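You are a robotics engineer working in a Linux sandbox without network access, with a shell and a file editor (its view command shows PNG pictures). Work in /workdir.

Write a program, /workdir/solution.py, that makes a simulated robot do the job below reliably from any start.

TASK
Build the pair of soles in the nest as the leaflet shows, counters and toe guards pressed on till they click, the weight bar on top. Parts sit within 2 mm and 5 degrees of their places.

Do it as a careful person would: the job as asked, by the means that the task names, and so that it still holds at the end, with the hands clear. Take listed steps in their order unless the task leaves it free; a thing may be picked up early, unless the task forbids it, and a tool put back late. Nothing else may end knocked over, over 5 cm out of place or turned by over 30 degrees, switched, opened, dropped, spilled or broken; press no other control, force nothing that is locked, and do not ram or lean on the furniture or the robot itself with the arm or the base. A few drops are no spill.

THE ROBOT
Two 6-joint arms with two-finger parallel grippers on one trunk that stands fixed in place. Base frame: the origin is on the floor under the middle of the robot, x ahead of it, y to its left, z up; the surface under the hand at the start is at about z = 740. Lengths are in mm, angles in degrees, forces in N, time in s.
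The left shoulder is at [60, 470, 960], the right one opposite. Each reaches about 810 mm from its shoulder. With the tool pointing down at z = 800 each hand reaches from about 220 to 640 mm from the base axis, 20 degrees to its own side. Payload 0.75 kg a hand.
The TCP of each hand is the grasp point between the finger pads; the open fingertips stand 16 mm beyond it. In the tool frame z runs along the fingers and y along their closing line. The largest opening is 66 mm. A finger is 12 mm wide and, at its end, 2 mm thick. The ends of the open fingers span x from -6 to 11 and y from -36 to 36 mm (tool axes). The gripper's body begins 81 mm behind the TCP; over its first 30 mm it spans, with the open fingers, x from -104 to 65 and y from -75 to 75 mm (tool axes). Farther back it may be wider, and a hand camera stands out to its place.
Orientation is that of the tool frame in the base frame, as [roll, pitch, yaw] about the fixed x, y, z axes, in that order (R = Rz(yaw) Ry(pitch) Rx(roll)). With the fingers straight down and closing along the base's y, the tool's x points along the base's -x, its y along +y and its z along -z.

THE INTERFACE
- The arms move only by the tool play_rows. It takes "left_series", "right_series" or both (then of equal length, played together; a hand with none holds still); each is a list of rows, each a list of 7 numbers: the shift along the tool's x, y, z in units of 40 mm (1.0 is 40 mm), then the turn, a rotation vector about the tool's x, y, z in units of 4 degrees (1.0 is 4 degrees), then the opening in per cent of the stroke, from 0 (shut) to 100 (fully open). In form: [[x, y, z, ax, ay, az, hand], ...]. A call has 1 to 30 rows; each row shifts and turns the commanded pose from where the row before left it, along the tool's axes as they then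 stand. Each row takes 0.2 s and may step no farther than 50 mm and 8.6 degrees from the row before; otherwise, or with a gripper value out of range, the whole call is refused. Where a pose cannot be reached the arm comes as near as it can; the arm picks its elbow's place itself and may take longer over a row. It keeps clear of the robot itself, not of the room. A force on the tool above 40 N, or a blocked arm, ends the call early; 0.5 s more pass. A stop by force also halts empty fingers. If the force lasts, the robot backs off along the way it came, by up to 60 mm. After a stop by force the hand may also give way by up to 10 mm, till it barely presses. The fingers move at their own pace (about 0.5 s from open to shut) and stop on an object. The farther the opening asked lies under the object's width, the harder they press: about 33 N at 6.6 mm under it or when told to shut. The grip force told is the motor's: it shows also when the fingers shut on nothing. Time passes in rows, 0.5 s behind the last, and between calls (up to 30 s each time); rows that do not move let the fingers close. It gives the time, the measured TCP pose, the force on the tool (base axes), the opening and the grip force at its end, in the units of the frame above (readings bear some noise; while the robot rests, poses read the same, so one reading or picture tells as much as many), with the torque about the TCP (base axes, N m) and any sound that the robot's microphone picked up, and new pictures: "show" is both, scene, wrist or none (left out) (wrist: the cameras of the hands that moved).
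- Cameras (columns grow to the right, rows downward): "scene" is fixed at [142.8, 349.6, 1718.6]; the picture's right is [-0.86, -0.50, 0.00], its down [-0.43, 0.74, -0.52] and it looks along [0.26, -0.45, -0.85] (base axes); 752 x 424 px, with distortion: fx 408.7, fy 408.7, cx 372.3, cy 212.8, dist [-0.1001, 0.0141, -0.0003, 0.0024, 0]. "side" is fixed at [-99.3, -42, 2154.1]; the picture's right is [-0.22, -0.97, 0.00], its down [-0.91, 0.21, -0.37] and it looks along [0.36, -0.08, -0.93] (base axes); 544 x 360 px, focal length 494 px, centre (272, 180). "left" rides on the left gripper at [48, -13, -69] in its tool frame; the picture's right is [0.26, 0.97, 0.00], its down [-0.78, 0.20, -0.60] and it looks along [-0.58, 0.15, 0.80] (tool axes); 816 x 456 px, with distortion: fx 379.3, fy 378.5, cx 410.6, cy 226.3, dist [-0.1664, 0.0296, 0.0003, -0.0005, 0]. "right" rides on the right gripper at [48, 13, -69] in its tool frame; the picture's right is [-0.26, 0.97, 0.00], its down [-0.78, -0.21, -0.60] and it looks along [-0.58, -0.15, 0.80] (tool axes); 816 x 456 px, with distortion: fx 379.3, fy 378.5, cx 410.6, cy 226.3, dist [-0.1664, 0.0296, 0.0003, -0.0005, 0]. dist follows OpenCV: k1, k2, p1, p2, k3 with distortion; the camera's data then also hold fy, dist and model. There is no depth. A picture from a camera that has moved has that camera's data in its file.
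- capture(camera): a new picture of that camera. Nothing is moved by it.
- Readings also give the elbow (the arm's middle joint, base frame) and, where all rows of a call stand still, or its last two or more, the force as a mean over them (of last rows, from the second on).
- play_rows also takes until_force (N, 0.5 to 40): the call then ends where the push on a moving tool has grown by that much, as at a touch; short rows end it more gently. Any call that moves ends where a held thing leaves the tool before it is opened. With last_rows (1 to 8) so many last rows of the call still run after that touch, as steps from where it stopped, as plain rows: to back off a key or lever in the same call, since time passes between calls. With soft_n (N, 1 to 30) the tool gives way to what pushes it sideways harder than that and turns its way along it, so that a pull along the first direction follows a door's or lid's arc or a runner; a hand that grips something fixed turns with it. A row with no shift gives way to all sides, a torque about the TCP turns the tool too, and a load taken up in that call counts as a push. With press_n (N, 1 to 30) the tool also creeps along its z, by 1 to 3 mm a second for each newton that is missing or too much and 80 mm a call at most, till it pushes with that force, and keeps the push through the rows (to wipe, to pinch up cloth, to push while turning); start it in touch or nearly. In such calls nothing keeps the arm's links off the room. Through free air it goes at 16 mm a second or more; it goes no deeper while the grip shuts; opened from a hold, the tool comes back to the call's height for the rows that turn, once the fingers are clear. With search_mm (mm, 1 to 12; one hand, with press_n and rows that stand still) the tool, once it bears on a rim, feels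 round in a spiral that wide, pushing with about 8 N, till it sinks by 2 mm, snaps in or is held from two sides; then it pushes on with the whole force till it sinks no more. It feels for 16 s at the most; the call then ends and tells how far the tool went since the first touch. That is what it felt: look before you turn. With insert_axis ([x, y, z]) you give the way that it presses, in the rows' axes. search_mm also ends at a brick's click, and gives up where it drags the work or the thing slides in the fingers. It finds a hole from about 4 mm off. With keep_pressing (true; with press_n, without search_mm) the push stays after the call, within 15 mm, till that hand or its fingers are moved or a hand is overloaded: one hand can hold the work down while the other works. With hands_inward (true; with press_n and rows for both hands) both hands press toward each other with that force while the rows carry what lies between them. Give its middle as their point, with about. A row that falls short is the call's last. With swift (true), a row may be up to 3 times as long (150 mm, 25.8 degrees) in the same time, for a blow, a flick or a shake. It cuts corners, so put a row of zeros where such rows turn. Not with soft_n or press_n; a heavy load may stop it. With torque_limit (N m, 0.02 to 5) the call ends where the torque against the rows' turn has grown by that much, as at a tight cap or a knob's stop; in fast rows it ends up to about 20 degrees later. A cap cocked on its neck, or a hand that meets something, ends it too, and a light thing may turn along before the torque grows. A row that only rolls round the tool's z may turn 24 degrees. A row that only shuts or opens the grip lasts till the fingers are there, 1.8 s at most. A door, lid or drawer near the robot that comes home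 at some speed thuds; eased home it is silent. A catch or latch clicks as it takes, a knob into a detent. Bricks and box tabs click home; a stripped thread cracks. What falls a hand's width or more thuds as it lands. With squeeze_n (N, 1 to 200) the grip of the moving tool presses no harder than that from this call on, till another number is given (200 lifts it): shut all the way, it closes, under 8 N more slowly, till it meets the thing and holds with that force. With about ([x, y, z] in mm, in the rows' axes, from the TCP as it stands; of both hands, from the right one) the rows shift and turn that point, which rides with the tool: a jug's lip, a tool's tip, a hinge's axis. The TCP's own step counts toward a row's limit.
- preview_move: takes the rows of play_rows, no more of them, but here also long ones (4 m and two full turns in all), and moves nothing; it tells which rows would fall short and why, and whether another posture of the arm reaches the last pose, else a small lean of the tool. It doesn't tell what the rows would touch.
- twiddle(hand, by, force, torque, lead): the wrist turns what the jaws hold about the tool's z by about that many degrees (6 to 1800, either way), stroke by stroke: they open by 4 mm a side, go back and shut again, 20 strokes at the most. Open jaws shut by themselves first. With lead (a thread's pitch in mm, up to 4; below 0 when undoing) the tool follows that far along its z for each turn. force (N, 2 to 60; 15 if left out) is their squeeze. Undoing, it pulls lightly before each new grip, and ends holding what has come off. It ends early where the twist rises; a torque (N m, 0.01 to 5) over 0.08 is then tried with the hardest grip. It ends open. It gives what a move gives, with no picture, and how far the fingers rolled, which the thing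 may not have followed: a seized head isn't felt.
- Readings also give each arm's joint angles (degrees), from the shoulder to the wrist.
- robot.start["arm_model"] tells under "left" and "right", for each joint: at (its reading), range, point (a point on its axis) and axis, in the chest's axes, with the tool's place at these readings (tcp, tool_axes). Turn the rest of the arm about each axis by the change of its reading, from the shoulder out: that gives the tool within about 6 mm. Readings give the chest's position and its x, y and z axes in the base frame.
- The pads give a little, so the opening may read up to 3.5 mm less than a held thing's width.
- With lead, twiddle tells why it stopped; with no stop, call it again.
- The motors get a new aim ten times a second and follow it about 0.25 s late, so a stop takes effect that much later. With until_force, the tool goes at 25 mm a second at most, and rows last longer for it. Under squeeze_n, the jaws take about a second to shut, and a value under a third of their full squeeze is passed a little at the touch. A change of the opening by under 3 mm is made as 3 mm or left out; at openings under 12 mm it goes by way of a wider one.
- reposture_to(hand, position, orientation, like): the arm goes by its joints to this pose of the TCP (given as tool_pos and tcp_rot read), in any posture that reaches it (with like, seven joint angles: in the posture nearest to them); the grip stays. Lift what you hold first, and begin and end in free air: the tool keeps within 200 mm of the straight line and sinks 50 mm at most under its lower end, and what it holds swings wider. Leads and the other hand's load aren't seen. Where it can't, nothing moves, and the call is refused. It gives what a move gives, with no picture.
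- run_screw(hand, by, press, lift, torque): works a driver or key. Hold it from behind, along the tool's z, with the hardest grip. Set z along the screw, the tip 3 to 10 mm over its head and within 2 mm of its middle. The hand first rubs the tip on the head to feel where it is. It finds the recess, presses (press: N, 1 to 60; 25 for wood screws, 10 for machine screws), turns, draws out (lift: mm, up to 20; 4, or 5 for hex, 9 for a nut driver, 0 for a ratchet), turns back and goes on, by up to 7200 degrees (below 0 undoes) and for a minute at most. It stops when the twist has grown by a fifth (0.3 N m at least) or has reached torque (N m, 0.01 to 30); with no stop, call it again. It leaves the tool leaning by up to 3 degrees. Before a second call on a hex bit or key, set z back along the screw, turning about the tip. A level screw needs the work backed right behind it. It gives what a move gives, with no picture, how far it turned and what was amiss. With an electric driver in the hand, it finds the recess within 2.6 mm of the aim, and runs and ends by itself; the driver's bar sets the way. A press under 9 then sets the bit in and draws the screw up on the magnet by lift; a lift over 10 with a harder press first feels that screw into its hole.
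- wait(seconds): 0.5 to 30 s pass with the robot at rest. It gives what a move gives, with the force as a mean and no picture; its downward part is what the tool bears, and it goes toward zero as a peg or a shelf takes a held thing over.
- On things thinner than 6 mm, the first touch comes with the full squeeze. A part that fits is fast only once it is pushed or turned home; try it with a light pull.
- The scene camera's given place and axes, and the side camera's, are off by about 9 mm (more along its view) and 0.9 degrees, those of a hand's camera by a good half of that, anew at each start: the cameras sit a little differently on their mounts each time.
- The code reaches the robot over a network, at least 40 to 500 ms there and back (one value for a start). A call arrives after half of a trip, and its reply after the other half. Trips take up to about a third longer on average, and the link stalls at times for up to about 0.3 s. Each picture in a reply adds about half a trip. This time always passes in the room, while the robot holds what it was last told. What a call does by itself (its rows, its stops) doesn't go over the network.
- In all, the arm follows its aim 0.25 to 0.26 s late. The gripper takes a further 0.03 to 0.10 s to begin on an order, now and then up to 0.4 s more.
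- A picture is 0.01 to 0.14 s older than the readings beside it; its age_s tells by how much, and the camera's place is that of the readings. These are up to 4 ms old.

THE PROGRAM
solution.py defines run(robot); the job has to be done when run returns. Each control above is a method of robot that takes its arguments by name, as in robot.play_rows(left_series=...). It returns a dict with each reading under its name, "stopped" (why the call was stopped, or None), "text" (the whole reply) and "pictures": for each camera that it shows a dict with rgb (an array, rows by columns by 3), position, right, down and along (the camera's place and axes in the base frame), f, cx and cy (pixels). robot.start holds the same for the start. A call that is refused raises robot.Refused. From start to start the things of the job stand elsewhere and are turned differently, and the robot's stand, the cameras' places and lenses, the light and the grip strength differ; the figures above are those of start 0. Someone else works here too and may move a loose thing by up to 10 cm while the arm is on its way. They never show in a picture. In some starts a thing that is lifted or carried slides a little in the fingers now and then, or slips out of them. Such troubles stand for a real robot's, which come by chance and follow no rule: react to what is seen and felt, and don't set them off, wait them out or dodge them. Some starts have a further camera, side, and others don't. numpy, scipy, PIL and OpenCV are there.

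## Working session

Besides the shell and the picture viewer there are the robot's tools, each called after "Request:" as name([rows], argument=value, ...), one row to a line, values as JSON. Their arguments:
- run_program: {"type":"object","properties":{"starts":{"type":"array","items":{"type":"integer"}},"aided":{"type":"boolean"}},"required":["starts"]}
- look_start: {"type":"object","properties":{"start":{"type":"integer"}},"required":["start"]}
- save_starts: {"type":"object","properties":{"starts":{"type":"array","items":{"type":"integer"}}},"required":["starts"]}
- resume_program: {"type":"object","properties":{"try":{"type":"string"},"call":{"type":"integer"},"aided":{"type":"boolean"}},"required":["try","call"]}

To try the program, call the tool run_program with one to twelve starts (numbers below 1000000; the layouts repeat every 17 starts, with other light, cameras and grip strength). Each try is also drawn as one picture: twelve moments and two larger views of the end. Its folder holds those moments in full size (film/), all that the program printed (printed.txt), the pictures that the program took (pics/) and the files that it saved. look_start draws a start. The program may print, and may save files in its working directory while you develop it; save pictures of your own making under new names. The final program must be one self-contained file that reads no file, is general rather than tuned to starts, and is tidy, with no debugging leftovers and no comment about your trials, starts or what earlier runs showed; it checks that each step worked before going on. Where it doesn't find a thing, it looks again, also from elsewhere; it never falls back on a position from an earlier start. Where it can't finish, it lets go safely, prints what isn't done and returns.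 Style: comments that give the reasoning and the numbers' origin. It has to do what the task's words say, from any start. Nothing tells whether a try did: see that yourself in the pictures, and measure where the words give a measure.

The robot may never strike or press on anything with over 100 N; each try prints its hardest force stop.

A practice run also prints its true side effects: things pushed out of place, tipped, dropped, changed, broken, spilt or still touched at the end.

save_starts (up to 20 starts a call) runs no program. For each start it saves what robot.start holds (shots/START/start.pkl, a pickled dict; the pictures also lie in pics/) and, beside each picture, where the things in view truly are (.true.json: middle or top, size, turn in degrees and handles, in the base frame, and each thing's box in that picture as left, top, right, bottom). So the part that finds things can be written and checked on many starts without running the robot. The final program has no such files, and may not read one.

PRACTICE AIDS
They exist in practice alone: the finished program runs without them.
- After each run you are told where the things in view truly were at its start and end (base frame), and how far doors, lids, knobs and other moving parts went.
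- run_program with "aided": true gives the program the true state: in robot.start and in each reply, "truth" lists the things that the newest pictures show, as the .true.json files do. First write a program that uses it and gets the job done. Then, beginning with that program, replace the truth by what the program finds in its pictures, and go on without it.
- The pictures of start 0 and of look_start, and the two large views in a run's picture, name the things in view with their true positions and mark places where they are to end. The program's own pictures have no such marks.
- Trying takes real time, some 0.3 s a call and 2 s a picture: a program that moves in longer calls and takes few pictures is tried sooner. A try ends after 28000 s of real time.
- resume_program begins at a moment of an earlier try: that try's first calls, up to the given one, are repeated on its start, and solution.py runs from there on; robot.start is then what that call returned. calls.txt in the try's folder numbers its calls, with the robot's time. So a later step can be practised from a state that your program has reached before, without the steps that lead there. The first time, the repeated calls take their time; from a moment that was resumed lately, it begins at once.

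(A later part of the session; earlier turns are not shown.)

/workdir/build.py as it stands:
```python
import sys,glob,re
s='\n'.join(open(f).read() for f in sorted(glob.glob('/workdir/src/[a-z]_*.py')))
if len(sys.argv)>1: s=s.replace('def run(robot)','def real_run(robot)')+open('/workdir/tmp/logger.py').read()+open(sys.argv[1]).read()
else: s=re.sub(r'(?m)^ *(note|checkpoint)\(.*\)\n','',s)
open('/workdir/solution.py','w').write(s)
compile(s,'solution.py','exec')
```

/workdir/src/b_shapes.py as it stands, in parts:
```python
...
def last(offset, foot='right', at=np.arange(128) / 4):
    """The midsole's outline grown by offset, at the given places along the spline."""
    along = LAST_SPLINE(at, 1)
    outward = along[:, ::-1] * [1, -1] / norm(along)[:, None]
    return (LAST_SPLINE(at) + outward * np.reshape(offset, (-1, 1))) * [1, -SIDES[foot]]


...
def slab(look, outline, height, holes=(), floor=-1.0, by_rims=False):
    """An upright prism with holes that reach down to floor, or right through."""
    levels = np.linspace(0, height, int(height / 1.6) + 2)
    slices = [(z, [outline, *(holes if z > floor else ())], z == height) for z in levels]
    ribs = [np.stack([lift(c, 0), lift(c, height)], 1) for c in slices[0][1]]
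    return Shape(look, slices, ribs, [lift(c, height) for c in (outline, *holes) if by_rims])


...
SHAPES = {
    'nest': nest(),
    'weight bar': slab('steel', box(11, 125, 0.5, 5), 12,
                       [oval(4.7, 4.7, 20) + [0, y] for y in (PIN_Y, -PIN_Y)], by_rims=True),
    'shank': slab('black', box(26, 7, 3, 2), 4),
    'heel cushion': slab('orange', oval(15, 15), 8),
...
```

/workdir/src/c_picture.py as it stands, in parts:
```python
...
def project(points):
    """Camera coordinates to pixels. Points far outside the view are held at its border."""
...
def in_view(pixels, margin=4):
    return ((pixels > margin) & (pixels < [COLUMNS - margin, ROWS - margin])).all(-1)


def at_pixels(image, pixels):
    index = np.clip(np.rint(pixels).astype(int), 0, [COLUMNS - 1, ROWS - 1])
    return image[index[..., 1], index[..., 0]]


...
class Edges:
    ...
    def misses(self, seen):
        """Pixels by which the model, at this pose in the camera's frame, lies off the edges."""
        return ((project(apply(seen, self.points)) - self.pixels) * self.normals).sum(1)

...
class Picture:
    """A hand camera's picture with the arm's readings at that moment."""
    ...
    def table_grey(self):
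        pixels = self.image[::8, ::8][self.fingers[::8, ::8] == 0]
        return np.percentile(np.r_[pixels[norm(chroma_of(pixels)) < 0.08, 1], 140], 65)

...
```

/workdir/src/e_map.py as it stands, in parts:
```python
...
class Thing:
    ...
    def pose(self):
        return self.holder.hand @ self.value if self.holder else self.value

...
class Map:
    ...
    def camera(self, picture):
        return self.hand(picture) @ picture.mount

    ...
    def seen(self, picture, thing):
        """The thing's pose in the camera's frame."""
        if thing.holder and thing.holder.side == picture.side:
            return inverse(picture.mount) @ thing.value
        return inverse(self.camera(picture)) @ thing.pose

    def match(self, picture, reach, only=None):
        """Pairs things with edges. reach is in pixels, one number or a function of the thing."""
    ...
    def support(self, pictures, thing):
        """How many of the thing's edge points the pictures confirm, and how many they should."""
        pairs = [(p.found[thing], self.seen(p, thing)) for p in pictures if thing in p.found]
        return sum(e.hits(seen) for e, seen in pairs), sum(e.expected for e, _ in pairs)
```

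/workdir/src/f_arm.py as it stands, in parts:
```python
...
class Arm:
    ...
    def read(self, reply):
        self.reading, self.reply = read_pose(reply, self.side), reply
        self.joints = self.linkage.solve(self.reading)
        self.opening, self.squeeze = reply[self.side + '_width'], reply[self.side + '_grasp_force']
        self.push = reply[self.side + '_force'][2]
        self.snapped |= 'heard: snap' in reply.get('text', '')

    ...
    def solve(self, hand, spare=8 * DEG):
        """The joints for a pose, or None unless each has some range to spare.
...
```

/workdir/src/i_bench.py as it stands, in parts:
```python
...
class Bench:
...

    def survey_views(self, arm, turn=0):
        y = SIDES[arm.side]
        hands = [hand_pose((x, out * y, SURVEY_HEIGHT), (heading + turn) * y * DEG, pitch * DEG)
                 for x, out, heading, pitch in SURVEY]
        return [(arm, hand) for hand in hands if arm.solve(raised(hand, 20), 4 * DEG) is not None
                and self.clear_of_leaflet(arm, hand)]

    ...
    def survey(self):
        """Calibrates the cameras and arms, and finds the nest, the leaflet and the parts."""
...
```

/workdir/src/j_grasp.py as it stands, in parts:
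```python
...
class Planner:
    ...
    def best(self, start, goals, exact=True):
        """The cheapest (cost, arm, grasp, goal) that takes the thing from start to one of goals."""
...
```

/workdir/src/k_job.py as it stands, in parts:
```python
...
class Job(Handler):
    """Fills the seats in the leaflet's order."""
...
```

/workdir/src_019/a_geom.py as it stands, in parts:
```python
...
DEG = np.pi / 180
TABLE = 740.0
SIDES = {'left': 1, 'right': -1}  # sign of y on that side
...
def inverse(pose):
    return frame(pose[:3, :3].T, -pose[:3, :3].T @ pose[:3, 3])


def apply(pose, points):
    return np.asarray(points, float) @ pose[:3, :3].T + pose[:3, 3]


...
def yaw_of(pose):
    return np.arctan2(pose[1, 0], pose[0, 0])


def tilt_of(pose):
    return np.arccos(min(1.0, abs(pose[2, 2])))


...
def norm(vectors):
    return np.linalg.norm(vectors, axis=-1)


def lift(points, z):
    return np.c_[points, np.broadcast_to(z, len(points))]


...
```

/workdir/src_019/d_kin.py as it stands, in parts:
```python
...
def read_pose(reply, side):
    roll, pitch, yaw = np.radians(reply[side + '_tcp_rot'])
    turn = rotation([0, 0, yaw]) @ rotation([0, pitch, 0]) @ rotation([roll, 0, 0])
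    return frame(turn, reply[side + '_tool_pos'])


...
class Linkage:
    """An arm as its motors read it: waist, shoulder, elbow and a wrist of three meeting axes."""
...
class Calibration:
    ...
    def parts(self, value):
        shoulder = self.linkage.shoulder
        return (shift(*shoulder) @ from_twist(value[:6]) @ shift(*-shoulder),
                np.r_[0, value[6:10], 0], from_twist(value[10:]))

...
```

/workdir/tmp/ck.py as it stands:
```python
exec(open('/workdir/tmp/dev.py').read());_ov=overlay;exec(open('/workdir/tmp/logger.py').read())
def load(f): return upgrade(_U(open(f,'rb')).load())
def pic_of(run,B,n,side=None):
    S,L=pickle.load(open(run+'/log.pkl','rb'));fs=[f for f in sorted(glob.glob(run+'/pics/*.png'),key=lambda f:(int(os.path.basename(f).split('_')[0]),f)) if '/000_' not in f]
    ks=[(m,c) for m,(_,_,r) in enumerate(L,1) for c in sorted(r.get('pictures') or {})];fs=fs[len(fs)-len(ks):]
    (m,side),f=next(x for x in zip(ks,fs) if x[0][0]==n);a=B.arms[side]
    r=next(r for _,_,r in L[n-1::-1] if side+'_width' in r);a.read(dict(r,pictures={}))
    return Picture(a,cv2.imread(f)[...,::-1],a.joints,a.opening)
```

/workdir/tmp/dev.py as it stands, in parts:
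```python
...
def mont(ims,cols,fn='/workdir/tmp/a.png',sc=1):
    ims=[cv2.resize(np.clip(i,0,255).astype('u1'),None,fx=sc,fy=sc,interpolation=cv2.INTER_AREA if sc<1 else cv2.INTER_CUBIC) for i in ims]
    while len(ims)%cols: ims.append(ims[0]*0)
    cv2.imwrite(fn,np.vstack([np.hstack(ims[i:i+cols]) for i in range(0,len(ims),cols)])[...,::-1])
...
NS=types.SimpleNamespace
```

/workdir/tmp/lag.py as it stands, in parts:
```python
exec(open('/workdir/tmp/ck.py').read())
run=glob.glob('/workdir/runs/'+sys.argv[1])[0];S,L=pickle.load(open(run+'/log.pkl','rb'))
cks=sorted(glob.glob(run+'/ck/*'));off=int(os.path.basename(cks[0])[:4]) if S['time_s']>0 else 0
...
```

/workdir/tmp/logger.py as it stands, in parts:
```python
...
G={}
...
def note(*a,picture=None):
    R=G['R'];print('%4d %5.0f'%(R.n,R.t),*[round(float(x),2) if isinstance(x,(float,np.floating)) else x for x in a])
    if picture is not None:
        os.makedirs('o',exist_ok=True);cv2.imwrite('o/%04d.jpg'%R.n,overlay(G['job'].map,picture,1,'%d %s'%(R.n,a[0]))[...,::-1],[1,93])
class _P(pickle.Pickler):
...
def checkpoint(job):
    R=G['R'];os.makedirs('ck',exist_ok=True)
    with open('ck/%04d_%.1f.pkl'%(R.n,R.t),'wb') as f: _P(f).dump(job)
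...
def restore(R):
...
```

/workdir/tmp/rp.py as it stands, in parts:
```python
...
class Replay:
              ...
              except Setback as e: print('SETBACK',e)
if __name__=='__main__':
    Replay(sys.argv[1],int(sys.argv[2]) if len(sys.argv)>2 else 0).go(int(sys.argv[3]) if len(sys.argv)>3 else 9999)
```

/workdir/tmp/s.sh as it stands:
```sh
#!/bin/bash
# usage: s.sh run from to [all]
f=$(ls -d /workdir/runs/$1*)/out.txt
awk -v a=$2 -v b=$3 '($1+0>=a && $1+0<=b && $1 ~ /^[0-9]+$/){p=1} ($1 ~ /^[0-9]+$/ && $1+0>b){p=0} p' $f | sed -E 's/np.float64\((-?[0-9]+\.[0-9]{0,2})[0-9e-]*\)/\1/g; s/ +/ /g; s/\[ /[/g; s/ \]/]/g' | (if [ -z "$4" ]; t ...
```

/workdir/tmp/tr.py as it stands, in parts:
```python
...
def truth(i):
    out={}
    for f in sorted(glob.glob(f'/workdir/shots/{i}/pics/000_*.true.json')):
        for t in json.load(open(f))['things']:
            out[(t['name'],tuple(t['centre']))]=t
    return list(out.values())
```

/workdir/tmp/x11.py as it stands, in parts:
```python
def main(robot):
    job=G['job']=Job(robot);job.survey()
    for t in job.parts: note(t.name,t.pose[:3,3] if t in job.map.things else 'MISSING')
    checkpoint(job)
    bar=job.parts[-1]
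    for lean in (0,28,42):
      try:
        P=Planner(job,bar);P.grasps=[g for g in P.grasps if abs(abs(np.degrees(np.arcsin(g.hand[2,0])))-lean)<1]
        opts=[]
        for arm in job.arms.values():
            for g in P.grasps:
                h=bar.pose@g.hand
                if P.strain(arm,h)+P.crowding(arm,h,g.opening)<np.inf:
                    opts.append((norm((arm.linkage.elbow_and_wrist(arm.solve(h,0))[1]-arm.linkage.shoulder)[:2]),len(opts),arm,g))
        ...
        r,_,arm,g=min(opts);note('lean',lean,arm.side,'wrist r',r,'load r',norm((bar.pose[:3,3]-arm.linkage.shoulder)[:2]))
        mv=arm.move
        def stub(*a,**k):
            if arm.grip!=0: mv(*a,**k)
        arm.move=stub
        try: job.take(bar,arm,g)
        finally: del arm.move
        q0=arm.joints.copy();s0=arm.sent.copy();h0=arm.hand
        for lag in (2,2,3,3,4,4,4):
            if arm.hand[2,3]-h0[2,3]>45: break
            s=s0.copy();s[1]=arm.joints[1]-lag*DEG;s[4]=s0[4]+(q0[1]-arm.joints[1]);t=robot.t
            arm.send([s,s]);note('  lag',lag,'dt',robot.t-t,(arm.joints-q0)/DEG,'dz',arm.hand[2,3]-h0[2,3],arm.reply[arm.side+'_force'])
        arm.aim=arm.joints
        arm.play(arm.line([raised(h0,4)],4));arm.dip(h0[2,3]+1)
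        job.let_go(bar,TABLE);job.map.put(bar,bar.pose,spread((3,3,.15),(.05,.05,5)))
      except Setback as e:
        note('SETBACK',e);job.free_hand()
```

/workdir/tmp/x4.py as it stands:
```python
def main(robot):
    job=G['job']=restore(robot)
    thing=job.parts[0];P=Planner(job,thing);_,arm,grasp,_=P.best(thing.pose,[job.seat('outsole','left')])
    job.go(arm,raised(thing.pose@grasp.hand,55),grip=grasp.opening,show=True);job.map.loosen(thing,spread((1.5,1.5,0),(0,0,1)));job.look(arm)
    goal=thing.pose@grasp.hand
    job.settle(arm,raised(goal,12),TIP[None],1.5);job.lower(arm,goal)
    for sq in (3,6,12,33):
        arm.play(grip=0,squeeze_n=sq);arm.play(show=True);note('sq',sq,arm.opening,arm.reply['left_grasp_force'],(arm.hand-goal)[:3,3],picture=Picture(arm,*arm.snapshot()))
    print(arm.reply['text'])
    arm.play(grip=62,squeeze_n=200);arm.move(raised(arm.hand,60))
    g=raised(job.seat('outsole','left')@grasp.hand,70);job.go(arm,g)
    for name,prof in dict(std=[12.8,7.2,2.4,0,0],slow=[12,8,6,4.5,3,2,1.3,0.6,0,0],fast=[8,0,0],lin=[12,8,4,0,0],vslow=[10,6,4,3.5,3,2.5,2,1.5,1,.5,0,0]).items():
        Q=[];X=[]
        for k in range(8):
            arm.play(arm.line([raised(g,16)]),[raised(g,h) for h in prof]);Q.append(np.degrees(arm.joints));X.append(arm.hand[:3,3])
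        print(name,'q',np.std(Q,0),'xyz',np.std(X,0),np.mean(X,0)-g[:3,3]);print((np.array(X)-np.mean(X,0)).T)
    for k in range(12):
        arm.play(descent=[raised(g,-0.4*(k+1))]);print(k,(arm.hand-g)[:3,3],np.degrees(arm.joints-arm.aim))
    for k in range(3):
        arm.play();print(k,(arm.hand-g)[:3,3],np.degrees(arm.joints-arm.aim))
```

```bash
cd /workdir; python - <<'E'
s=open('tmp/x11.py').read()
s=s.replace("""    job=G['job']=Job(robot);job.survey()
    for t in job.parts: note(t.name,t.pose[:3,3] if t in job.map.things else 'MISSING')
    checkpoint(job)
""","    job=G['job']=restore(robot)\n").replace("(0,28,42)","(28,35,20)").replace("(2,2,3,3,4,4,4)","(4,5,5,6,6,7,7,8,8,9,9)")
open('tmp/x12.py','w').write(s)
E
python build.py tmp/x12.py
```

```text
(no output)
```

Request:
resume_program(try="023_start12", call=34)

```text
start 12: the program ran to its end; ended at 140 s after 11 calls; force stops 2, the hardest at 40 N; side effects: sole bar is still touched; picture: runs/024_start12/film.png
truly, at the start (base frame, mm): left outsole middle [335.0, 266.0, 745.0], turned -87.0 degrees; left midsole middle [359.0, 368.0, 747.0], turned -92.0 degrees; heel cushion middle [681.0, 433.0, 744.0], turned 143.0 degrees; ball pad middle [568.0, 473.0, 744.0], turned 94.0 degrees; side pad middle [507.0, 378.0, 744.0], turned -159.0 degrees; shank middle [614.0, 309.0, 742.0], turned -71.0 degrees; left insole middle [316.0, 492.0, 752.0], turned -85.0 degrees; right outsole middle [343.0, -170.0, 745.0], turned -90.0 degrees; right midsole middle [355.0, -284.0, 747.0], turned -93.0 degrees; heel cushion middle [593.0, -110.0, 744.0], turned 133.0 degrees; ball pad middle [500.0, -334.0, 744.0], turned -16.0 degrees; side pad middle [477.0,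 -151.0, 744.0], turned 48.0 degrees; shank middle [350.0, -111.0, 742.0], turned -133.0 degrees; right insole middle [368.0, -379.0, 752.0], turned -90.0 degrees; weight bar middle [520.0, 45.0, 746.0], turned -90.0 degrees; left heel counter middle [519.0, 247.0, 757.0], turned -157.0 degrees
truly, at the end (base frame, mm): left outsole middle [335.0, 266.0, 745.0], turned -87.0 degrees; left midsole middle [359.0, 368.0, 747.0], turned -92.0 degrees; heel cushion middle [681.0, 433.0, 744.0], turned 143.0 degrees; ball pad middle [568.0, 473.0, 744.0], turned 94.0 degrees; side pad middle [507.0, 378.0, 744.0], turned -159.0 degrees; shank middle [614.0, 309.0, 742.0], turned -71.0 degrees; left insole middle [316.0, 492.0, 752.0], turned -85.0 degrees; right outsole middle [343.0, -170.0, 745.0], turned -90.0 degrees; right midsole middle [355.0, -284.0, 747.0], turned -93.0 degrees; heel cushion middle [593.0, -110.0, 744.0], turned 133.0 degrees; ball pad middle [500.0, -334.0, 744.0], turned -16.0 degrees; side pad middle [477.0, -151.0, 744.0], turned 48.0 degrees; shank middle [350.0, -111.0, 742.0], turned -133.0 degrees; right insole middle [368.0, -379.0, 752.0], turned -90.0 degrees; weight bar middle [508.0, 54.0, 747.0], turned -90.0 degrees; left heel counter middle [519.0, 247.0, 757.0], turned -157.0 degrees
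^^^^^^^^^^^^^^^^^^^^^^^^^
  File "solution.py", line 936, in play
    self.drive(aims, **options)
    ~~~~~~~~~~^^^^^^^^^^^^^^^^^
  File "solution.py", line 929, in drive
    self.send([*targets, targets[-1], aims[-1] + self.bias], **options)
    ~~~~~~~~~^^^^^^^^^^^^^^^^^^^^^^^^^^^^^^^^^^^^^^^^^^^^^^^^^^^^^^^^^^
  File "solution.py", line 922, in send
    raise Setback(self.reply['stopped'] or 'the arm fell short')
<run_path>.Setback: stopped in row 4 (left hand): the force on the tool passed its limit at 40 N (the readings are from after the stop); the commanded pose is now the measured one

cpu 0.63586184 sim 139.9
```

```bash
cd /workdir; bash tmp/s.sh 024_start12 0 9999 | grep -E "lean|lag|none|SETB|MISS|shank"
```

```text
 34 122 lean 28 left wrist r 562.78 load r 622.93
 40 134 lag 4 dt 1.0 [0. -0.08 0.1 0.2 -0.22 0.15] dz 0.17 [9.8, -6.1, -12.4]
 41 135 lag 5 dt 1.0 [0.01 -0.08 0.18 0.06 -0.36 0.19] dz -0.04 [21.8, -14.4, -17.2]
 42 136 lag 5 dt 1.0 [0.01 -0.13 0.19 0.07 -0.33 0.17] dz 0.36 [20.9, -13.0, -16.7]
 43 138 SETBACK stopped in row 2 (left hand): the force on the tool passed its limit at 40 N (the readings are from after the stop); the commanded pose is now the measure
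 arm.send([s,s]);note(' lag',lag,'dt',robot.t-t,(arm.joints-q0)/DEG,'dz',arm.hand[2,3]-h0[2,3],arm.reply[arm.side+'_force'])
 note('SETBACK',e);job.free_hand()
```

```bash
cd /workdir; for s in 0 1 2 3 4 5 6 7 8 9 10 11 12 13 14 15 16; do echo -n "$s: "; for r in runs/*_start$s; do [ -d $r/ck ] && [ $(ls $r/pics | wc -l) -gt 30 ] && echo -n "$(basename $r)($(ls $r/ck | head -1)) "; done; echo; done; sed -n 1,30p tmp/t.py; ls -la tmp/B*.pkl; python - <<'E'
import json,glob,collections
c=collections.Counter()
for i in range(17):
    ns=set()
    for f in glob.glob(f'/workdir/shots/{i}/pics/000_*.true.json'):
        ns|={t['name'] for t in json.load(open(f))['things']}
    c.update(ns)
print(c)
E
```

```text
0: 
1: 
2: 
3: 
4: 012_start4(0034_124.6.pkl) 023_start4(0034_123.8.pkl) 
5: 010_start5(0034_140.5.pkl) 012_start5(0034_141.9.pkl) 019_start5(0034_141.2.pkl) 022_start5(0450_1244.2.pkl) 
6: 012_start6(0034_133.0.pkl) 019_start6(0034_133.7.pkl) 
7: 010_start7(0034_128.2.pkl) 
8: 019_start8(0034_119.8.pkl) 
9: 019_start9(0034_132.7.pkl) 
10: 019_start10(0034_129.3.pkl) 
11: 023_start11(0034_120.8.pkl) 
12: 023_start12(0034_122.0.pkl) 
13: 019_start13(0034_133.3.pkl) 
14: 023_start14(0033_118.8.pkl) 
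15: 023_start15(0034_118.4.pkl) 
16: 023_start16(0034_130.1.pkl) 
exec(open('/workdir/tmp/ck.py').read())
H_=lambda kind: HOVER if kind == "insole" else 0.0 if kind in GUIDED else HOLD[kind][1] + HOVER
for f in sys.argv[1:]:
  B=load(f) if 'ck' in f else pickle.load(open(f,'rb'));t0=time.time();B.__class__=Job;B.built={};[setattr(x,"grasp",None) for x in B.parts];print('\n',f,B.nest.pose[:2,3])
  for t in B.map.things: t.shape=SHAPES[t.name]
  for (kind,foot),t in zip(ORDER,B.parts):
    if t not in B.map.things: print('missing',t.name,end='; ');continue
    for o in B.lying_on(B.nest)+B.lying_on(t):
        c,a,g,spot=Planner(B,o).by_way_of_table(o.pose);print('aside',o.name,'%.0f'%c,a and spot[:2,3],end='; ')
        if a: o.value=spot
    P=Planner(B,t);goals=[B.seat(kind,foot)@T for T in turns_of(kind)]
    c,a,g,k=P.best(t.pose,[raised(x,H_(kind)) for x in goals]);txt='%s:%.0f'%(kind[:6],c)
    if a: txt+='%s%+.0f'%(a.side[0],np.degrees(np.arcsin(g.hand[2,0])))
    if c>9:
        c2,a,g,spot=P.by_way_of_table(t.pose,[raised(x,H_(kind)) for x in goals]);txt+='/via %.0f'%c2
        if a is None: txt+=str(t.pose[:3,3].round())
    print(txt,end='; ');old=t.pose;t.value=goals[k or 0];B.built[kind,foot]=t
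    B.bare|=grown((heights([NS(shape=t.shape,pose=old)])>TABLE).astype('u1'),15)>0
  print('%.0fs'%(time.time()-t0))
-rw-r--r-- 1 agent agent 1623717 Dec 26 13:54 tmp/B0.pkl
-rw-r--r-- 1 agent agent 1652416 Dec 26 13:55 tmp/B1.pkl
-rw-r--r-- 1 agent agent 1652416 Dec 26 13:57 tmp/B2.pkl
-rw-r--r-- 1 agent agent 1652416 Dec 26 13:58 tmp/B3.pkl
-rw-r--r-- 1 agent agent 1623717 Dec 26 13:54 tmp/B4.pkl
-rw-r--r-- 1 agent agent 1652416 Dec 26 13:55 tmp/B5.pkl
-rw-r--r-- 1 agent agent 1652416 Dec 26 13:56 tmp/B6.pkl
-rw-r--r-- 1 agent agent 1652416 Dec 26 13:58 tmp/B7.pkl
-rw-r--r-- 1 agent agent 1652416 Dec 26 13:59 tmp/B8.pkl
Counter({'left outsole': 17, 'right outsole': 17, 'right midsole': 17, 'right insole': 17, 'left heel counter': 17, 'side pad': 17, 'weight bar': 17, 'ball pad': 17, 'shank': 17, 'left insole': 17, 'heel cushion': 17, 'left midsole': 17})
```

```bash
cd /workdir; for r in runs/00[5-9]* runs/01[0-9]* runs/02*; do echo -n "$(basename $r):$(ls $r/pics 2>/dev/null| wc -l)$( [ -f $r/log.pkl ] && echo L) "; done; echo; head -c 1500 tmp/find3.py; df -h . | tail -1
```

```text
005_start12:88L 005_start6:80L 005_start7:86L 006_start1:8L 006_start2:8L 006_start3:8L 007_start1:8L 008_start1:8L 009_start0:44L 009_start1:44L 009_start2:44L 009_start3:44L 009_start4:44L 009_start5:44L 009_start6:44L 009_start7:44L 009_start8:44L 010_start5:100L 010_start7:96L 011_start7:12L 012_start4:302L 012_start5:310L 012_start6:90L 013_start5:8L 014_start4:8L 015_start1:8L 015_start2:8L 015_start3:8L 016_start1:8L 016_start2:8L 017_start1:8L 017_start2:8L 018_start1:8L 018_start2:8L 019_start10:200L 019_start13:214L 019_start5:386L 019_start6:146L 019_start8:242L 019_start9:150L 020_start1:8L 020_start2:8L 021_start2:8 022_start5:114L 023_start11:76L 023_start12:72L 023_start14:70L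 023_start15:76L 023_start16:72L 023_start4:72L 024_start12:6L 
UPTO='i';exec(open('/workdir/tmp/dev.py').read());cv2.setNumThreads(1)
for st in map(int,sys.argv[1:]):
    S=pickle.load(open(f'shots/{st}/start.pkl','rb'));B=Bench(NS(start=S));D=pickle.load(open(f'runs/009_start{st}/survey.pkl','rb'));P=[];t0=time.time()
    for s,a in B.arms.items():
        ims=[d[0] for d in D[s]];a.balance=white_balance(ims);a.mount=find_mount(s,D[s][0][2],ims);P+=[Picture(a,*d) for d in D[s]]
    B.find([B.nest],P);B.leaflet=Leaflet(P,B.map.cameras(P),B.nest.pose);B.map.fit(P,(5,3));t1=time.time();B.find(B.parts,P);t2=time.time();B.map.fit(P,(6,3));B.map.commit()
    for p in P: B.note_bare_table(p)
    L=inverse(B.nest.pose)@Leaflet(P,B.map.cameras(P),B.nest.pose).pose
    TR=truth(st);out=[];E=[]
    for t in B.parts:
        if t not in B.map.things: out.append('MISSING '+t.name);continue
        h,n=B.map.support(P,t);c=[x for x in TR if x['name']==t.name];ctr=apply(t.pose,(t.shape.cloud.min(0)+t.shape.cloud.max(0))/2)
        d=min([ctr-x['centre'] for x in c],key=norm) if c else None
        if d is not None and norm(d)<20: E.append(d)
        if h<.75*n or (d is not None and norm(d)>20): out.append('%s %s %d/%d'%(t.name,t.pose[:3,3].round(),h,n))
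    print(st,'%.0f %.0f %.0fs'%(t1-t0,t2-t1,time.time()-t2),'leaflet',L[:2,3].round(),round(yaw_of(L)/DEG),'err',np.mean(E,0),np.std(E,0),out,flush=True)
    for a in B.arms.values(): a.robot=None;a.reply=None
    pickle.dump(B,open(f'tmp/B{st}.pkl','wb'))
/dev/vda        252G  3.4G   78G   5% /
```

```bash
cd /workdir; cat > tmp/sv.py <<'E'
# offline survey from recorded pictures: python tmp/sv.py layouts...
exec(open('/workdir/tmp/ck.py').read())
RUNS={4:'023',5:'019',6:'019',7:'010',8:'019',9:'019',10:'019',11:'023',12:'023',13:'019',14:'023',15:'023',16:'023'}
def shots_of(st):
    if isinstance(st,int) and st not in RUNS:
        S=pickle.load(open(f'/workdir/shots/{st}/start.pkl','rb'));D=pickle.load(open(f'/workdir/runs/009_start{st}/survey.pkl','rb'))
        return S,[[(s,*d) for d in D[s]] for s in D],[]
    run=f'/workdir/runs/{RUNS[st]}_start{st}' if isinstance(st,int) else glob.glob('/workdir/runs/'+st)[0]
    S,L=pickle.load(open(run+'/log.pkl','rb'));n=int(os.path.basename(sorted(glob.glob(run+'/ck/*'))[0])[:4])
    fs=[f for f in sorted(glob.glob(run+'/pics/*.png'),key=lambda f:(int(os.path.basename(f).split('_')[0]),f)) if '/000_' not in f]
    ks=[(m,c,r) for m,(_,_,r) in enumerate(L,1) for c in sorted(r.get('pictures') or {})];fs=fs[len(fs)-len(ks):];K={s:Linkage(S,s) for s in SIDES}
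    A=[(c,cv2.imread(f)[...,::-1],K[c].solve(read_pose(r,c)),r[c+'_width']) for (m,c,r),f in zip(ks,fs) if m<=n]
    gs=[list(g) for _,g in itertools.groupby(A,lambda a:a[0])];k=len(gs[0]);first=[gs[0],gs[1][:k]]
    return S,first,A[2*k:]
def survey(st):
    S,first,rest=shots_of(st);G['R']=NS(n=0,t=0);B=G['job']=Job(NS(start=S));B.park=lambda a:None;q={g[0][0]:g for g in first};B.P=[]
    def go(arm,shot,**k): arm.snapshot=lambda:shot[1:];arm.joints,arm.opening=shot[2:];B.working=arm
    B.go=go;B.survey_views=lambda arm,turn=0:[(arm,s) for s in q[arm.side]];B.views=lambda p,d,c,arms:[(arms[0],s) for s in rest if s[0]==arms[0].side]
    nb=B.note_bare_table;B.note_bare_table=lambda p:(B.P.append(p),nb(p));B.survey();P=B.P
    for k in ('park','go','survey_views','views','note_bare_table','P'): delattr(B,k)
    for a in B.arms.values(): del a.snapshot;a.robot=None;a.reply={};a.aim=a.joints
    return B,P
def mosaic(B,P,x0=150,x1=800,y0=-750,y1=750,z=TABLE,step=1.):
    g=np.mgrid[x1:x0:-step,y1:y0:-step].transpose(1,2,0);out=np.zeros(g.shape[:2]+(3,),'f4');best=np.full(g.shape[:2],1e9)
    for p in P:
        cam=B.map.camera(p);w=lift(g.reshape(-1,2),z);pts=apply(inverse(cam),w).reshape(*g.shape[:2],3);px=project(pts).astype('f4')
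        d=np.where(in_view(px)&(at_pixels(p.fingers,px)==0)&(pts[...,2]>20),norm(g-cam[:2,3]),1e9);m=d<best;best[m]=d[m]
        out[m]=cv2.remap(p.image*170/p.table_grey(),px[...,0],px[...,1],cv2.INTER_LINEAR)[m]
    out=np.clip(out,0,255).astype('u1').copy()
    for t in B.map.things:
        o=apply(t.pose,t.shape.outline);cv2.polylines(out,[np.rint(np.c_[y1-o[:,1],x1-o[:,0]]/step).astype('i4')],True,(255,0,255),1)
    return out
def report(st,B,P):
    TR=truth(st%17);out=[];E=[]
    for t in B.parts:
        if t not in B.map.things: out.append('MISSING '+t.name);continue
        h,n=B.map.support(P,t);c=[x for x in TR if x['name']==t.name];ctr=apply(t.pose,(t.shape.cloud.min(0)+t.shape.cloud.max(0))/2)
        d=min([ctr-x['centre'] for x in c],key=norm) if c else None
        if d is not None and norm(d)<20: E.append(d)
        if h<.75*n or (d is not None and norm(d)>20): out.append('%s %s %d/%d'%(t.name,t.pose[:3,3].round(),h,n))
    return '%d err %s %s %s'%(st,np.mean(E,0),np.std(E,0),out)
if __name__=='__main__':
    for st in map(int,sys.argv[1:]):
        t0=time.time();B,P=survey(st);print(report(st,B,P),'%.0fs'%(time.time()-t0),flush=True)
        with open(f'/workdir/tmp/ck_S{st}.pkl','wb') as f: _P(f).dump(B)
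        cv2.imwrite(f'/workdir/tmp/o/M{st}.png',mosaic(B,P)[...,::-1])
E
(python tmp/sv.py 4 6 7 8 0 1 2 3 5 > tmp/o1.txt 2>&1 &) ; timeout 570 python tmp/sv.py 12 16 11 13 14 15 9 10 > tmp/o2.txt 2>&1; cat tmp/o1.txt tmp/o2.txt
```

```text
4 err [-2.73  1.9   0.03] [1.41 0.5  0.27] ['heel cushion [ 545. -141.  740.] 48/475', 'side pad [ 560. -254.  740.] 55/444'] 156s
6 err [ 6.13  3.67 -0.05] [3.33 1.18 0.28] ['heel cushion [ 506. -180.  740.] 202/455', 'side pad [ 505. -433.  740.] 163/280'] 158s
7 err [ 2.99 -2.11  0.07] [0.42 0.34 0.27] [] 165s
12 err [-2.    2.28 -0.01] [0.44 0.38 0.21] ['side pad [ 475. -149.  740.] 138/477', 'side pad [505. 380. 740.] 161/320'] 156s
16 err [-2.44  0.87  0.05] [1.17 0.65 0.27] [] 160s
11 err [ 2.01  0.8  -0.03] [0.48 0.31 0.3 ] ['side pad [551. 421. 740.] 52/238'] 159s
```

```bash
cd /workdir; (python tmp/sv.py 13 14 15 9 10 > tmp/o2.txt 2>&1 &) ; python - <<'E'
import cv2,numpy as np
ims=[cv2.imread(f'tmp/o/M{s}.png')[130:500,250:1250] for s in (4,6,7,12,16,11)]
for i,s in zip(ims,(4,6,7,12,16,11)): cv2.putText(i,str(s),(5,25),0,.9,(0,255,255),2)
m=np.vstack([np.hstack(ims[i:i+2]) for i in (0,2,4)]);cv2.imwrite('tmp/a.png',cv2.resize(m,None,fx=.9,fy=.9,interpolation=cv2.INTER_AREA))
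E
```

```text
(no output)
```

View /workdir/tmp/a.png

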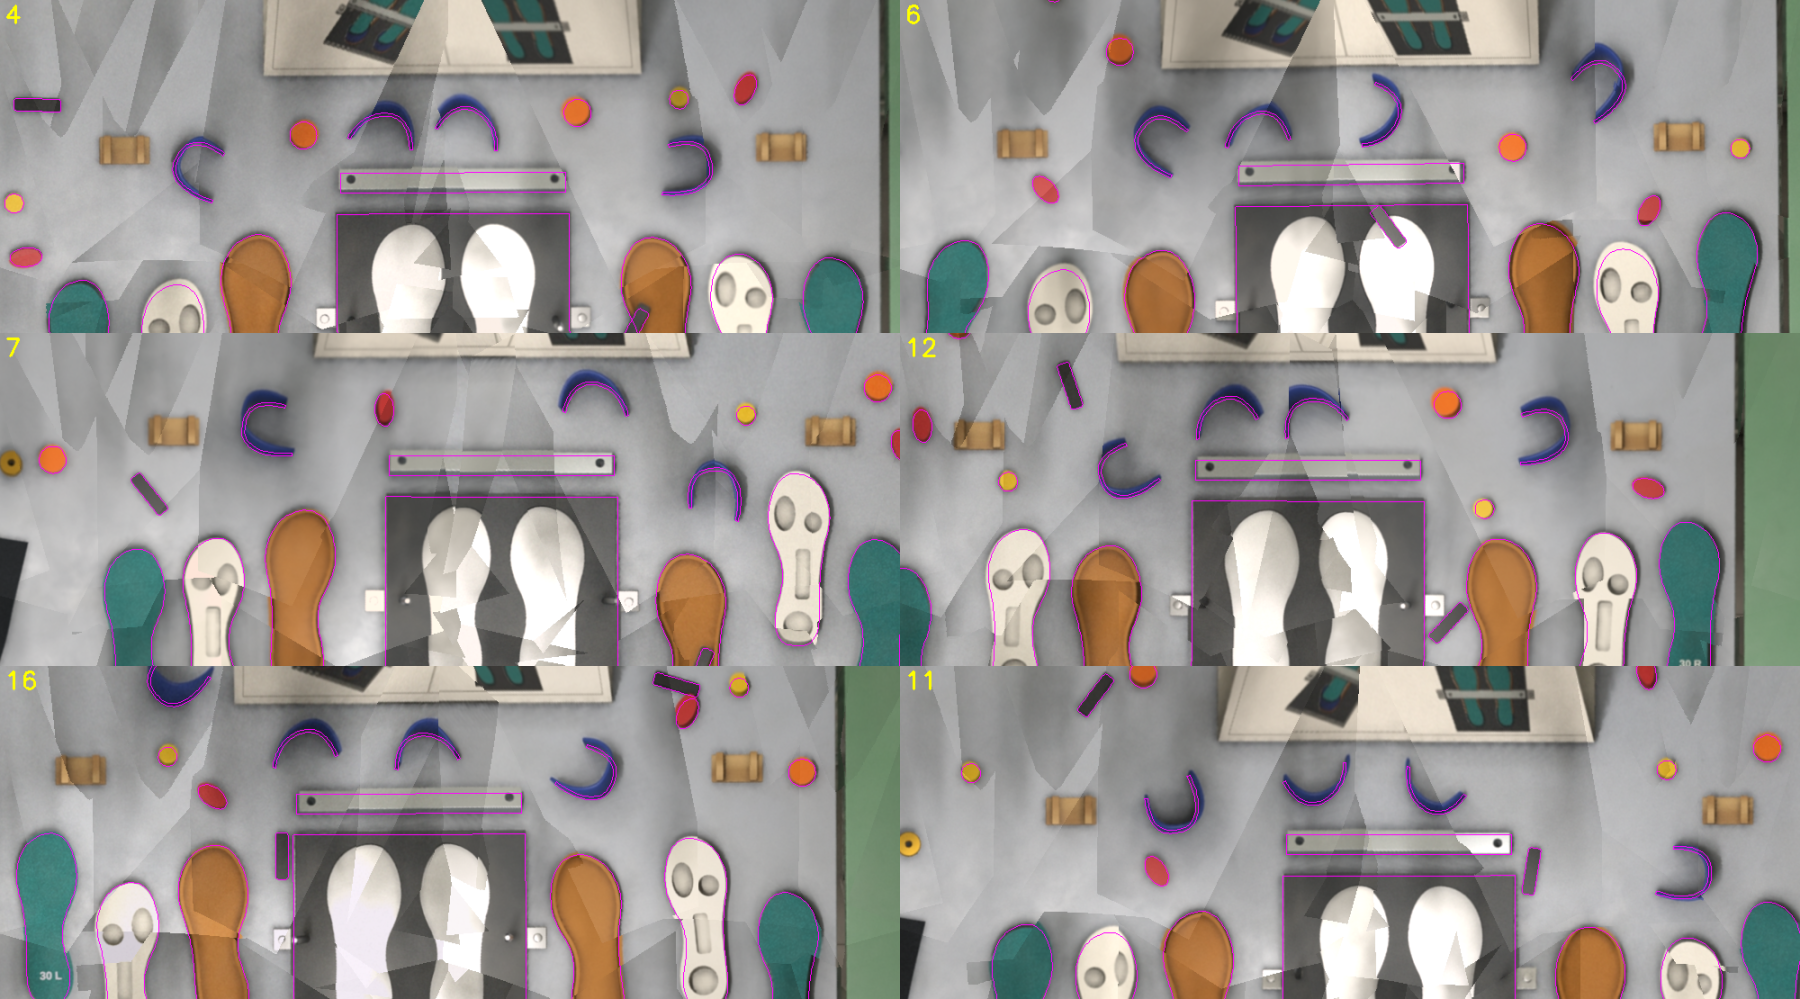

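```bash
cd /workdir; cat > tmp/w11.py <<'E'
exec(open('/workdir/tmp/rp.py').read().split("if __name__")[0])
if len(sys.argv)>1:
    for f in SIDES: SHAPES[f+' insole']=slab('teal', last(float(sys.argv[1]), f), 4,by_rims=True)
oi=Job.inspect
def inspect(self, thing, kind, foot):
        pf=self.pictures_from;P=pf(0);self.pictures_from=lambda v:P
        r=oi(self,thing,kind,foot)
        for p in P:
            c=project(self.map.seen(p,thing)[:3,3]).astype(int);c=np.clip(c,[170,150],[646,306]);ims.append(_ov(self.map,p,2,crop=(c[1]-150,c[1]+150,c[0]-170,c[0]+170)))
            e=p.found[thing];m=e.misses(self.map.seen(p,thing));print('   rim',np.median(m),np.std(m))
        return r
Job.inspect=inspect;ims=[]
Replay('022_start5',0).go(505);mont(ims[:4],2)
E
python tmp/w11.py | cut -c1-150 | grep -v held; python tmp/w11.py -0.75 | cut -c1-150
```

```text
-- insole left left insole
 452  1252  view (78, 83) [-0.4   0.3  -0.02 -0.1   0.03 -0.18] [370.37 344.31 750.43]
 453  1255  view (61, 69) [ 0.76  0.03  0.02 -0.12  0.01  0.18] [371.11 344.52 750.45]
 474  1298   let go [0.74 1.28] [-0.48 -0.09  1.09 -0.17  0.09  0.26]
 479  1317   after (208, 229) [1.15 0.73] [ 0.86  0.51  0.43 -0.41  0.1   0.13] [325.63 -55.19 766.  ]
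   rim 0.1732500742193967 0.5058170788340185
   rim -0.05885462878011377 0.6119601004924157
   now True was True
-- insole right right insole
 480  1323  view (86, 86) [-0.32  0.01  0.03 -0.04  0.02  0.08] [ 297.4  -524.53  749.95]
 481  1326  view (94, 94) [-0.01 -0.1   0.07 -0.04  0.05  0.01] [ 297.39 -524.64  750.02]
 499  1365   let go [0.37 4.55] [-0.01  0.35  4.28  0.   -0.16  0.01]
 503  1378   after (201, 220) [1.95 1.41] [ 1.3   1.17  0.38 -1.21  0.41 -0.15] [ 325.35 -156.31  766.04]
   rim -0.5418834164691745 0.4679193267899453
   rim 0.01656483571815156 0.5420336972962506
   now False was False
-- insole right right insole
 504  1384  view (87, 96) [-0.45  0.13  0.06  0.38 -0.01 -0.01] [ 324.9  -156.19  766.09]
 505  1387  view (89, 98) [ 0.09  0.05  0.17  0.65  0.06 -0.11] [ 324.98 -156.14  766.26]
 509  1396   doubt (26, 59)
 536  1447   let go [0.81 4.03] [-0.28  0.65  3.24 -0.66  0.39 -0.07]
 540  1460   after (193, 211) [1.77 0.2 ] [ 0.32  1.59 -0.63 -1.17  0.28 -0.09] [ 324.03 -158.22  765.03]
   rim -0.9108382920803891 0.43278767891768954
   rim -0.1232519205076862 0.5070805566602941
   now False was False
-- insole left left insole
 452  1252  view (82, 83) [-0.93  0.17  0.    0.01  0.01 -0.19] [369.88 344.06 750.45]
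 453  1255  view (70, 70) [ 0.5   0.01  0.02 -0.01  0.02  0.13] [370.37 344.18 750.46]
 459  1270  held (29, 29) [-0.24 -0.79 -0.07  0.63 -0.33 -1.49] 40.5 [ 0.34 -0.19 -0.18  0.05 -0.05  0.02]
 466  1282  held (32, 32) [ 0.15  0.   -0.03  0.17  0.04  0.01] 40.5 [ 0.29  0.02 -0.17  0.02 -0.    0.02]
 468  1285  held (32, 32) [ 0.12  0.03 -0.06  0.19 -0.03 -0.  ] 40.5 [ 0.4  -0.27  0.    0.11 -0.06  0.02]
 470  1290  held (31, 32) [-0.14  0.01 -0.1   0.1   0.05  0.1 ] 40.5 [ 0.26 -0.06 -0.04  0.08  0.03 -0.02]
 470  1290  held (28, 32) [-0.25 -0.07  0.01  0.1  -0.12 -0.09] 40.5 [ 0.28 -0.04 -0.03  0.07  0.02 -0.03]
 474  1298  held (31, 32) [ 0.13  0.09  0.17 -0.1  -0.08  0.09] 40.5 [ 0.33  0.06 -0.16 -0.05 -0.04 -0.13]
 474  1298   let go [0.84 1.31] [-0.56 -0.11  1.04 -0.1   0.15  0.28]
 479  1317   after (208, 231) [ 1.21 -0.77] [ 0.85  0.54 -0.87 -0.12  0.03  0.17] [325.68 -55.18 764.71]
   rim -0.6962553345943678 0.5773127496307918
   rim -0.7156300185589574 0.30723342120219826
   now True was True
-- insole right right insole
 480  1323  view (85, 85) [-0.57  0.06  0.04 -0.05  0.01  0.08] [ 297.16 -524.5   749.97]
 481  1326  view (90, 91) [-0.17 -0.05  0.07 -0.09  0.03  0.03] [ 296.99 -524.55  750.05]
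 488  1344  held (66, 67) [0.56 0.38 0.54 0.14 0.29 0.64] 40.8 [ 0.25 -0.13  0.09  0.1  -0.   -0.04]
 496  1358  held (67, 67) [ 0.   -0.    0.09  0.02  0.    0.06] 40.8 [ 0.18  0.01  0.18  0.07 -0.03 -0.03]
 499  1365  held (66, 67) [-0.11  0.08  0.09 -0.07 -0.12  0.02] 40.8 [ 0.14 -0.25  0.14 -0.03 -0.08 -0.02]
 499  1365  held (67, 67) [-0.11  0.03  0.05 -0.04 -0.    0.01] 40.8 [ 0.07 -0.21  0.16 -0.02 -0.07 -0.02]
 499  1365   let go [0.42 4.57] [-0.12  0.36  4.25 -0.06 -0.19  0.02]
 503  1378   after (202, 220) [ 1.64 -0.52] [ 1.24  1.   -0.71 -0.23 -0.06 -0.04] [ 325.26 -156.32  765.  ]
   rim -0.7135492192736794 0.38760959937585815
   rim -0.703935840377769 0.399310888497454
   now True was False
-- insole right right insole
 504  1384  view (90, 96) [-0.22  0.1   0.17 -0.22  0.07  0.13] [ 325.04 -156.22  765.18]
 505  1387  view (89, 98) [-0.2   0.05  0.31 -0.04  0.08 -0.01] [ 324.84 -156.17  765.49]
 509  1396   doubt (2, 67)
 509  1396  held (39, 39) [  0.18   0.14   7.5    2.71 -17.79   0.07] 40.8 [ 0.09  0.02 -0.08  0.09  0.04 -0.01]
 515  1408  held (51, 52) [-0.05  0.3   1.05  2.05 -0.56  0.34] 40.8 [-0.23  0.1   0.12  0.04  0.05  0.03]
 517  1411  held (50, 52) [ 0.01  0.03  0.17  0.23  0.1  -0.05] 40.8 [-0.05  0.03 -0.22  0.03 -0.   -0.01]
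 520  1418  held (48, 53) [ 0.22  0.23 -0.03 -0.19  2.03  0.13] 40.8 [-0.31  0.13 -0.05  0.11 -0.06 -0.01]
 520  1418  held (48, 53) [ 0.01 -0.    0.02  0.04  0.06 -0.02] 40.8 [-0.29  0.05 -0.1   0.09 -0.07 -0.01]
 533  1442  held (51, 53) [ 0.12 -0.05 -0.12  0.22  0.46  0.06] 40.8 [-0.37  0.44  0.34  0.3   0.01 -0.27]
 536  1447  held (51, 53) [-0.07  0.03  0.01 -0.02 -0.32  0.02] 40.8 [-0.25  0.57  0.33  0.26 -0.04 -0.2 ]
 536  1447   let go [0.94 3.99] [-0.32  0.57  3.19 -0.84  0.36  0.19]
 540  1460   after (202, 215) [ 1.36 -0.91] [-0.56 -0.73 -1.1   0.31  0.04 -0.31] [ 324.04 -158.31  764.62]
   rim -0.7764967124055198 0.38411842919512995
   rim -0.5161837951506542 0.561268234433722
   now True was False
```

View /workdir/tmp/a.png

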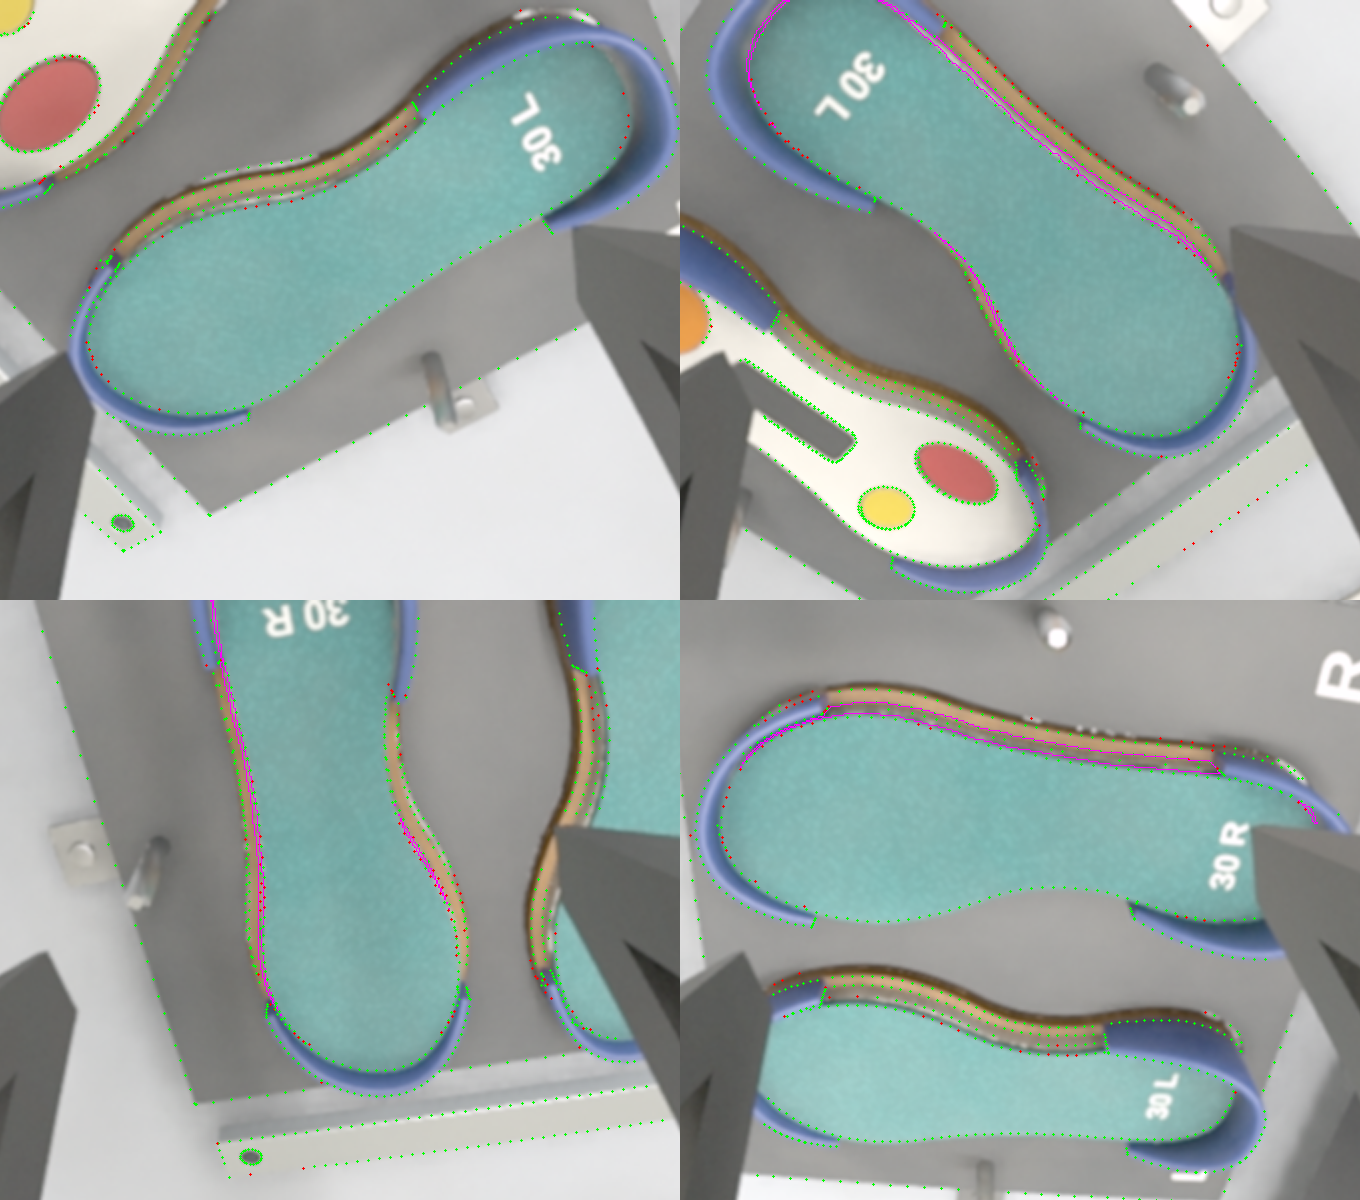

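```bash
cd /workdir; cat tmp/o1.txt tmp/o2.txt; python tmp/w11.py -0.45 | cut -c1-150 | grep -v -E "held|view"
```

```text
4 err [-2.73  1.9   0.03] [1.41 0.5  0.27] ['heel cushion [ 545. -141.  740.] 48/475', 'side pad [ 560. -254.  740.] 55/444'] 156s
6 err [ 6.13  3.67 -0.05] [3.33 1.18 0.28] ['heel cushion [ 506. -180.  740.] 202/455', 'side pad [ 505. -433.  740.] 163/280'] 158s
7 err [ 2.99 -2.11  0.07] [0.42 0.34 0.27] [] 165s
8 err [-3.8  -1.22  0.06] [0.99 0.61 0.29] [] 160s
-- insole left left insole
 474  1298   let go [0.59 0.54] [ 0.47 -0.    0.36 -0.06 -0.1   0.17]
 479  1317   after (209, 230) [ 1.15 -0.55] [ 1.1   0.11 -0.86 -0.48 -0.03  0.06] [325.71 -55.19 764.72]
   rim -0.29967165526652567 0.5739465234531551
   rim -0.24979742100614025 0.5833753352045754
   now True was True
-- insole right right insole
 499  1365   let go [0.89 4.24] [ 0.3   0.62  3.39 -0.18 -0.51  0.14]
 503  1378   after (203, 220) [ 1.12 -0.27] [ 0.65  0.87 -0.71 -0.65 -0.05  0.02] [ 325.34 -156.3   765.01]
   rim -0.30339433217625916 0.5177548554868496
   rim -0.35966034006201963 0.37709114380597936
   now True was False
-- insole right right insole
 509  1396   doubt (26, 60)
 536  1447   let go [1.11 2.77] [-0.59  0.21  2.09 -1.04 -0.07  0.4 ]
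 540  1460   after (203, 214) [ 1.94 -1.05] [-0.58 -1.16 -1.25 -0.36  0.02 -0.42] [ 324.11 -158.28  764.47]
   rim -0.5018215521769314 0.44317591778785387
   rim -0.2840488998612735 0.498425645462955
   now True was False
```

```bash
cd /workdir; cat > tmp/w12.py <<'E'
exec(open('/workdir/tmp/sv.py').read().split("if __name__")[0])
def again(st):
    B=G['job']=load(f'/workdir/tmp/ck_S{st}.pkl');S,first,rest=shots_of(st);P=[Picture(B.arms[s[0]],*s[1:]) for s in sum(first,[])+rest];return B,P
if __name__=='__main__':
  B,P=again(4);ims=[]
  for t in (B.parts[7],B.parts[9],B.parts[6]):
    print(t.name,t.pose[:3,3],tilt_of(t.pose)/DEG,yaw_of(t.pose)/DEG);k=0
    for p in P:
        c=project(B.map.seen(p,t)[:3,3]).astype(int)
        if in_view(c,30) and not at_pixels(p.fingers,c) and k<6:
            B.map.match(p,3,[t]);print('  ',B.map.support([p],t),end='');k+=1
            ims.append(_ov(B.map,p,4,crop=(c[1]-30,c[1]+30,c[0]-30,c[0]+30)))
    while len(ims)%6: ims.append(ims[0]*0)
  mont(ims,6)
E
python tmp/w12.py
```

```text
heel cushion [519.82 163.35 740.08] 0.006014104347177949 -17.16097509091244
   (38, 40)   (32, 40)   (35, 40)   (33, 40)   (30, 40)   (27, 40)side pad [444.45 484.76 739.82] 0.002290191749289003 -25.861161721001828
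   (23, 23)   (0, 0)   (40, 40)   (29, 40)   (27, 40)   (40, 40)heel cushion [ 544.76 -141.32  739.97] 0.011645589760424176 37.32502363822896
   (39, 40)   (35, 40)   (32, 40)   (32, 40)   (32, 40)   (16, 20)
```

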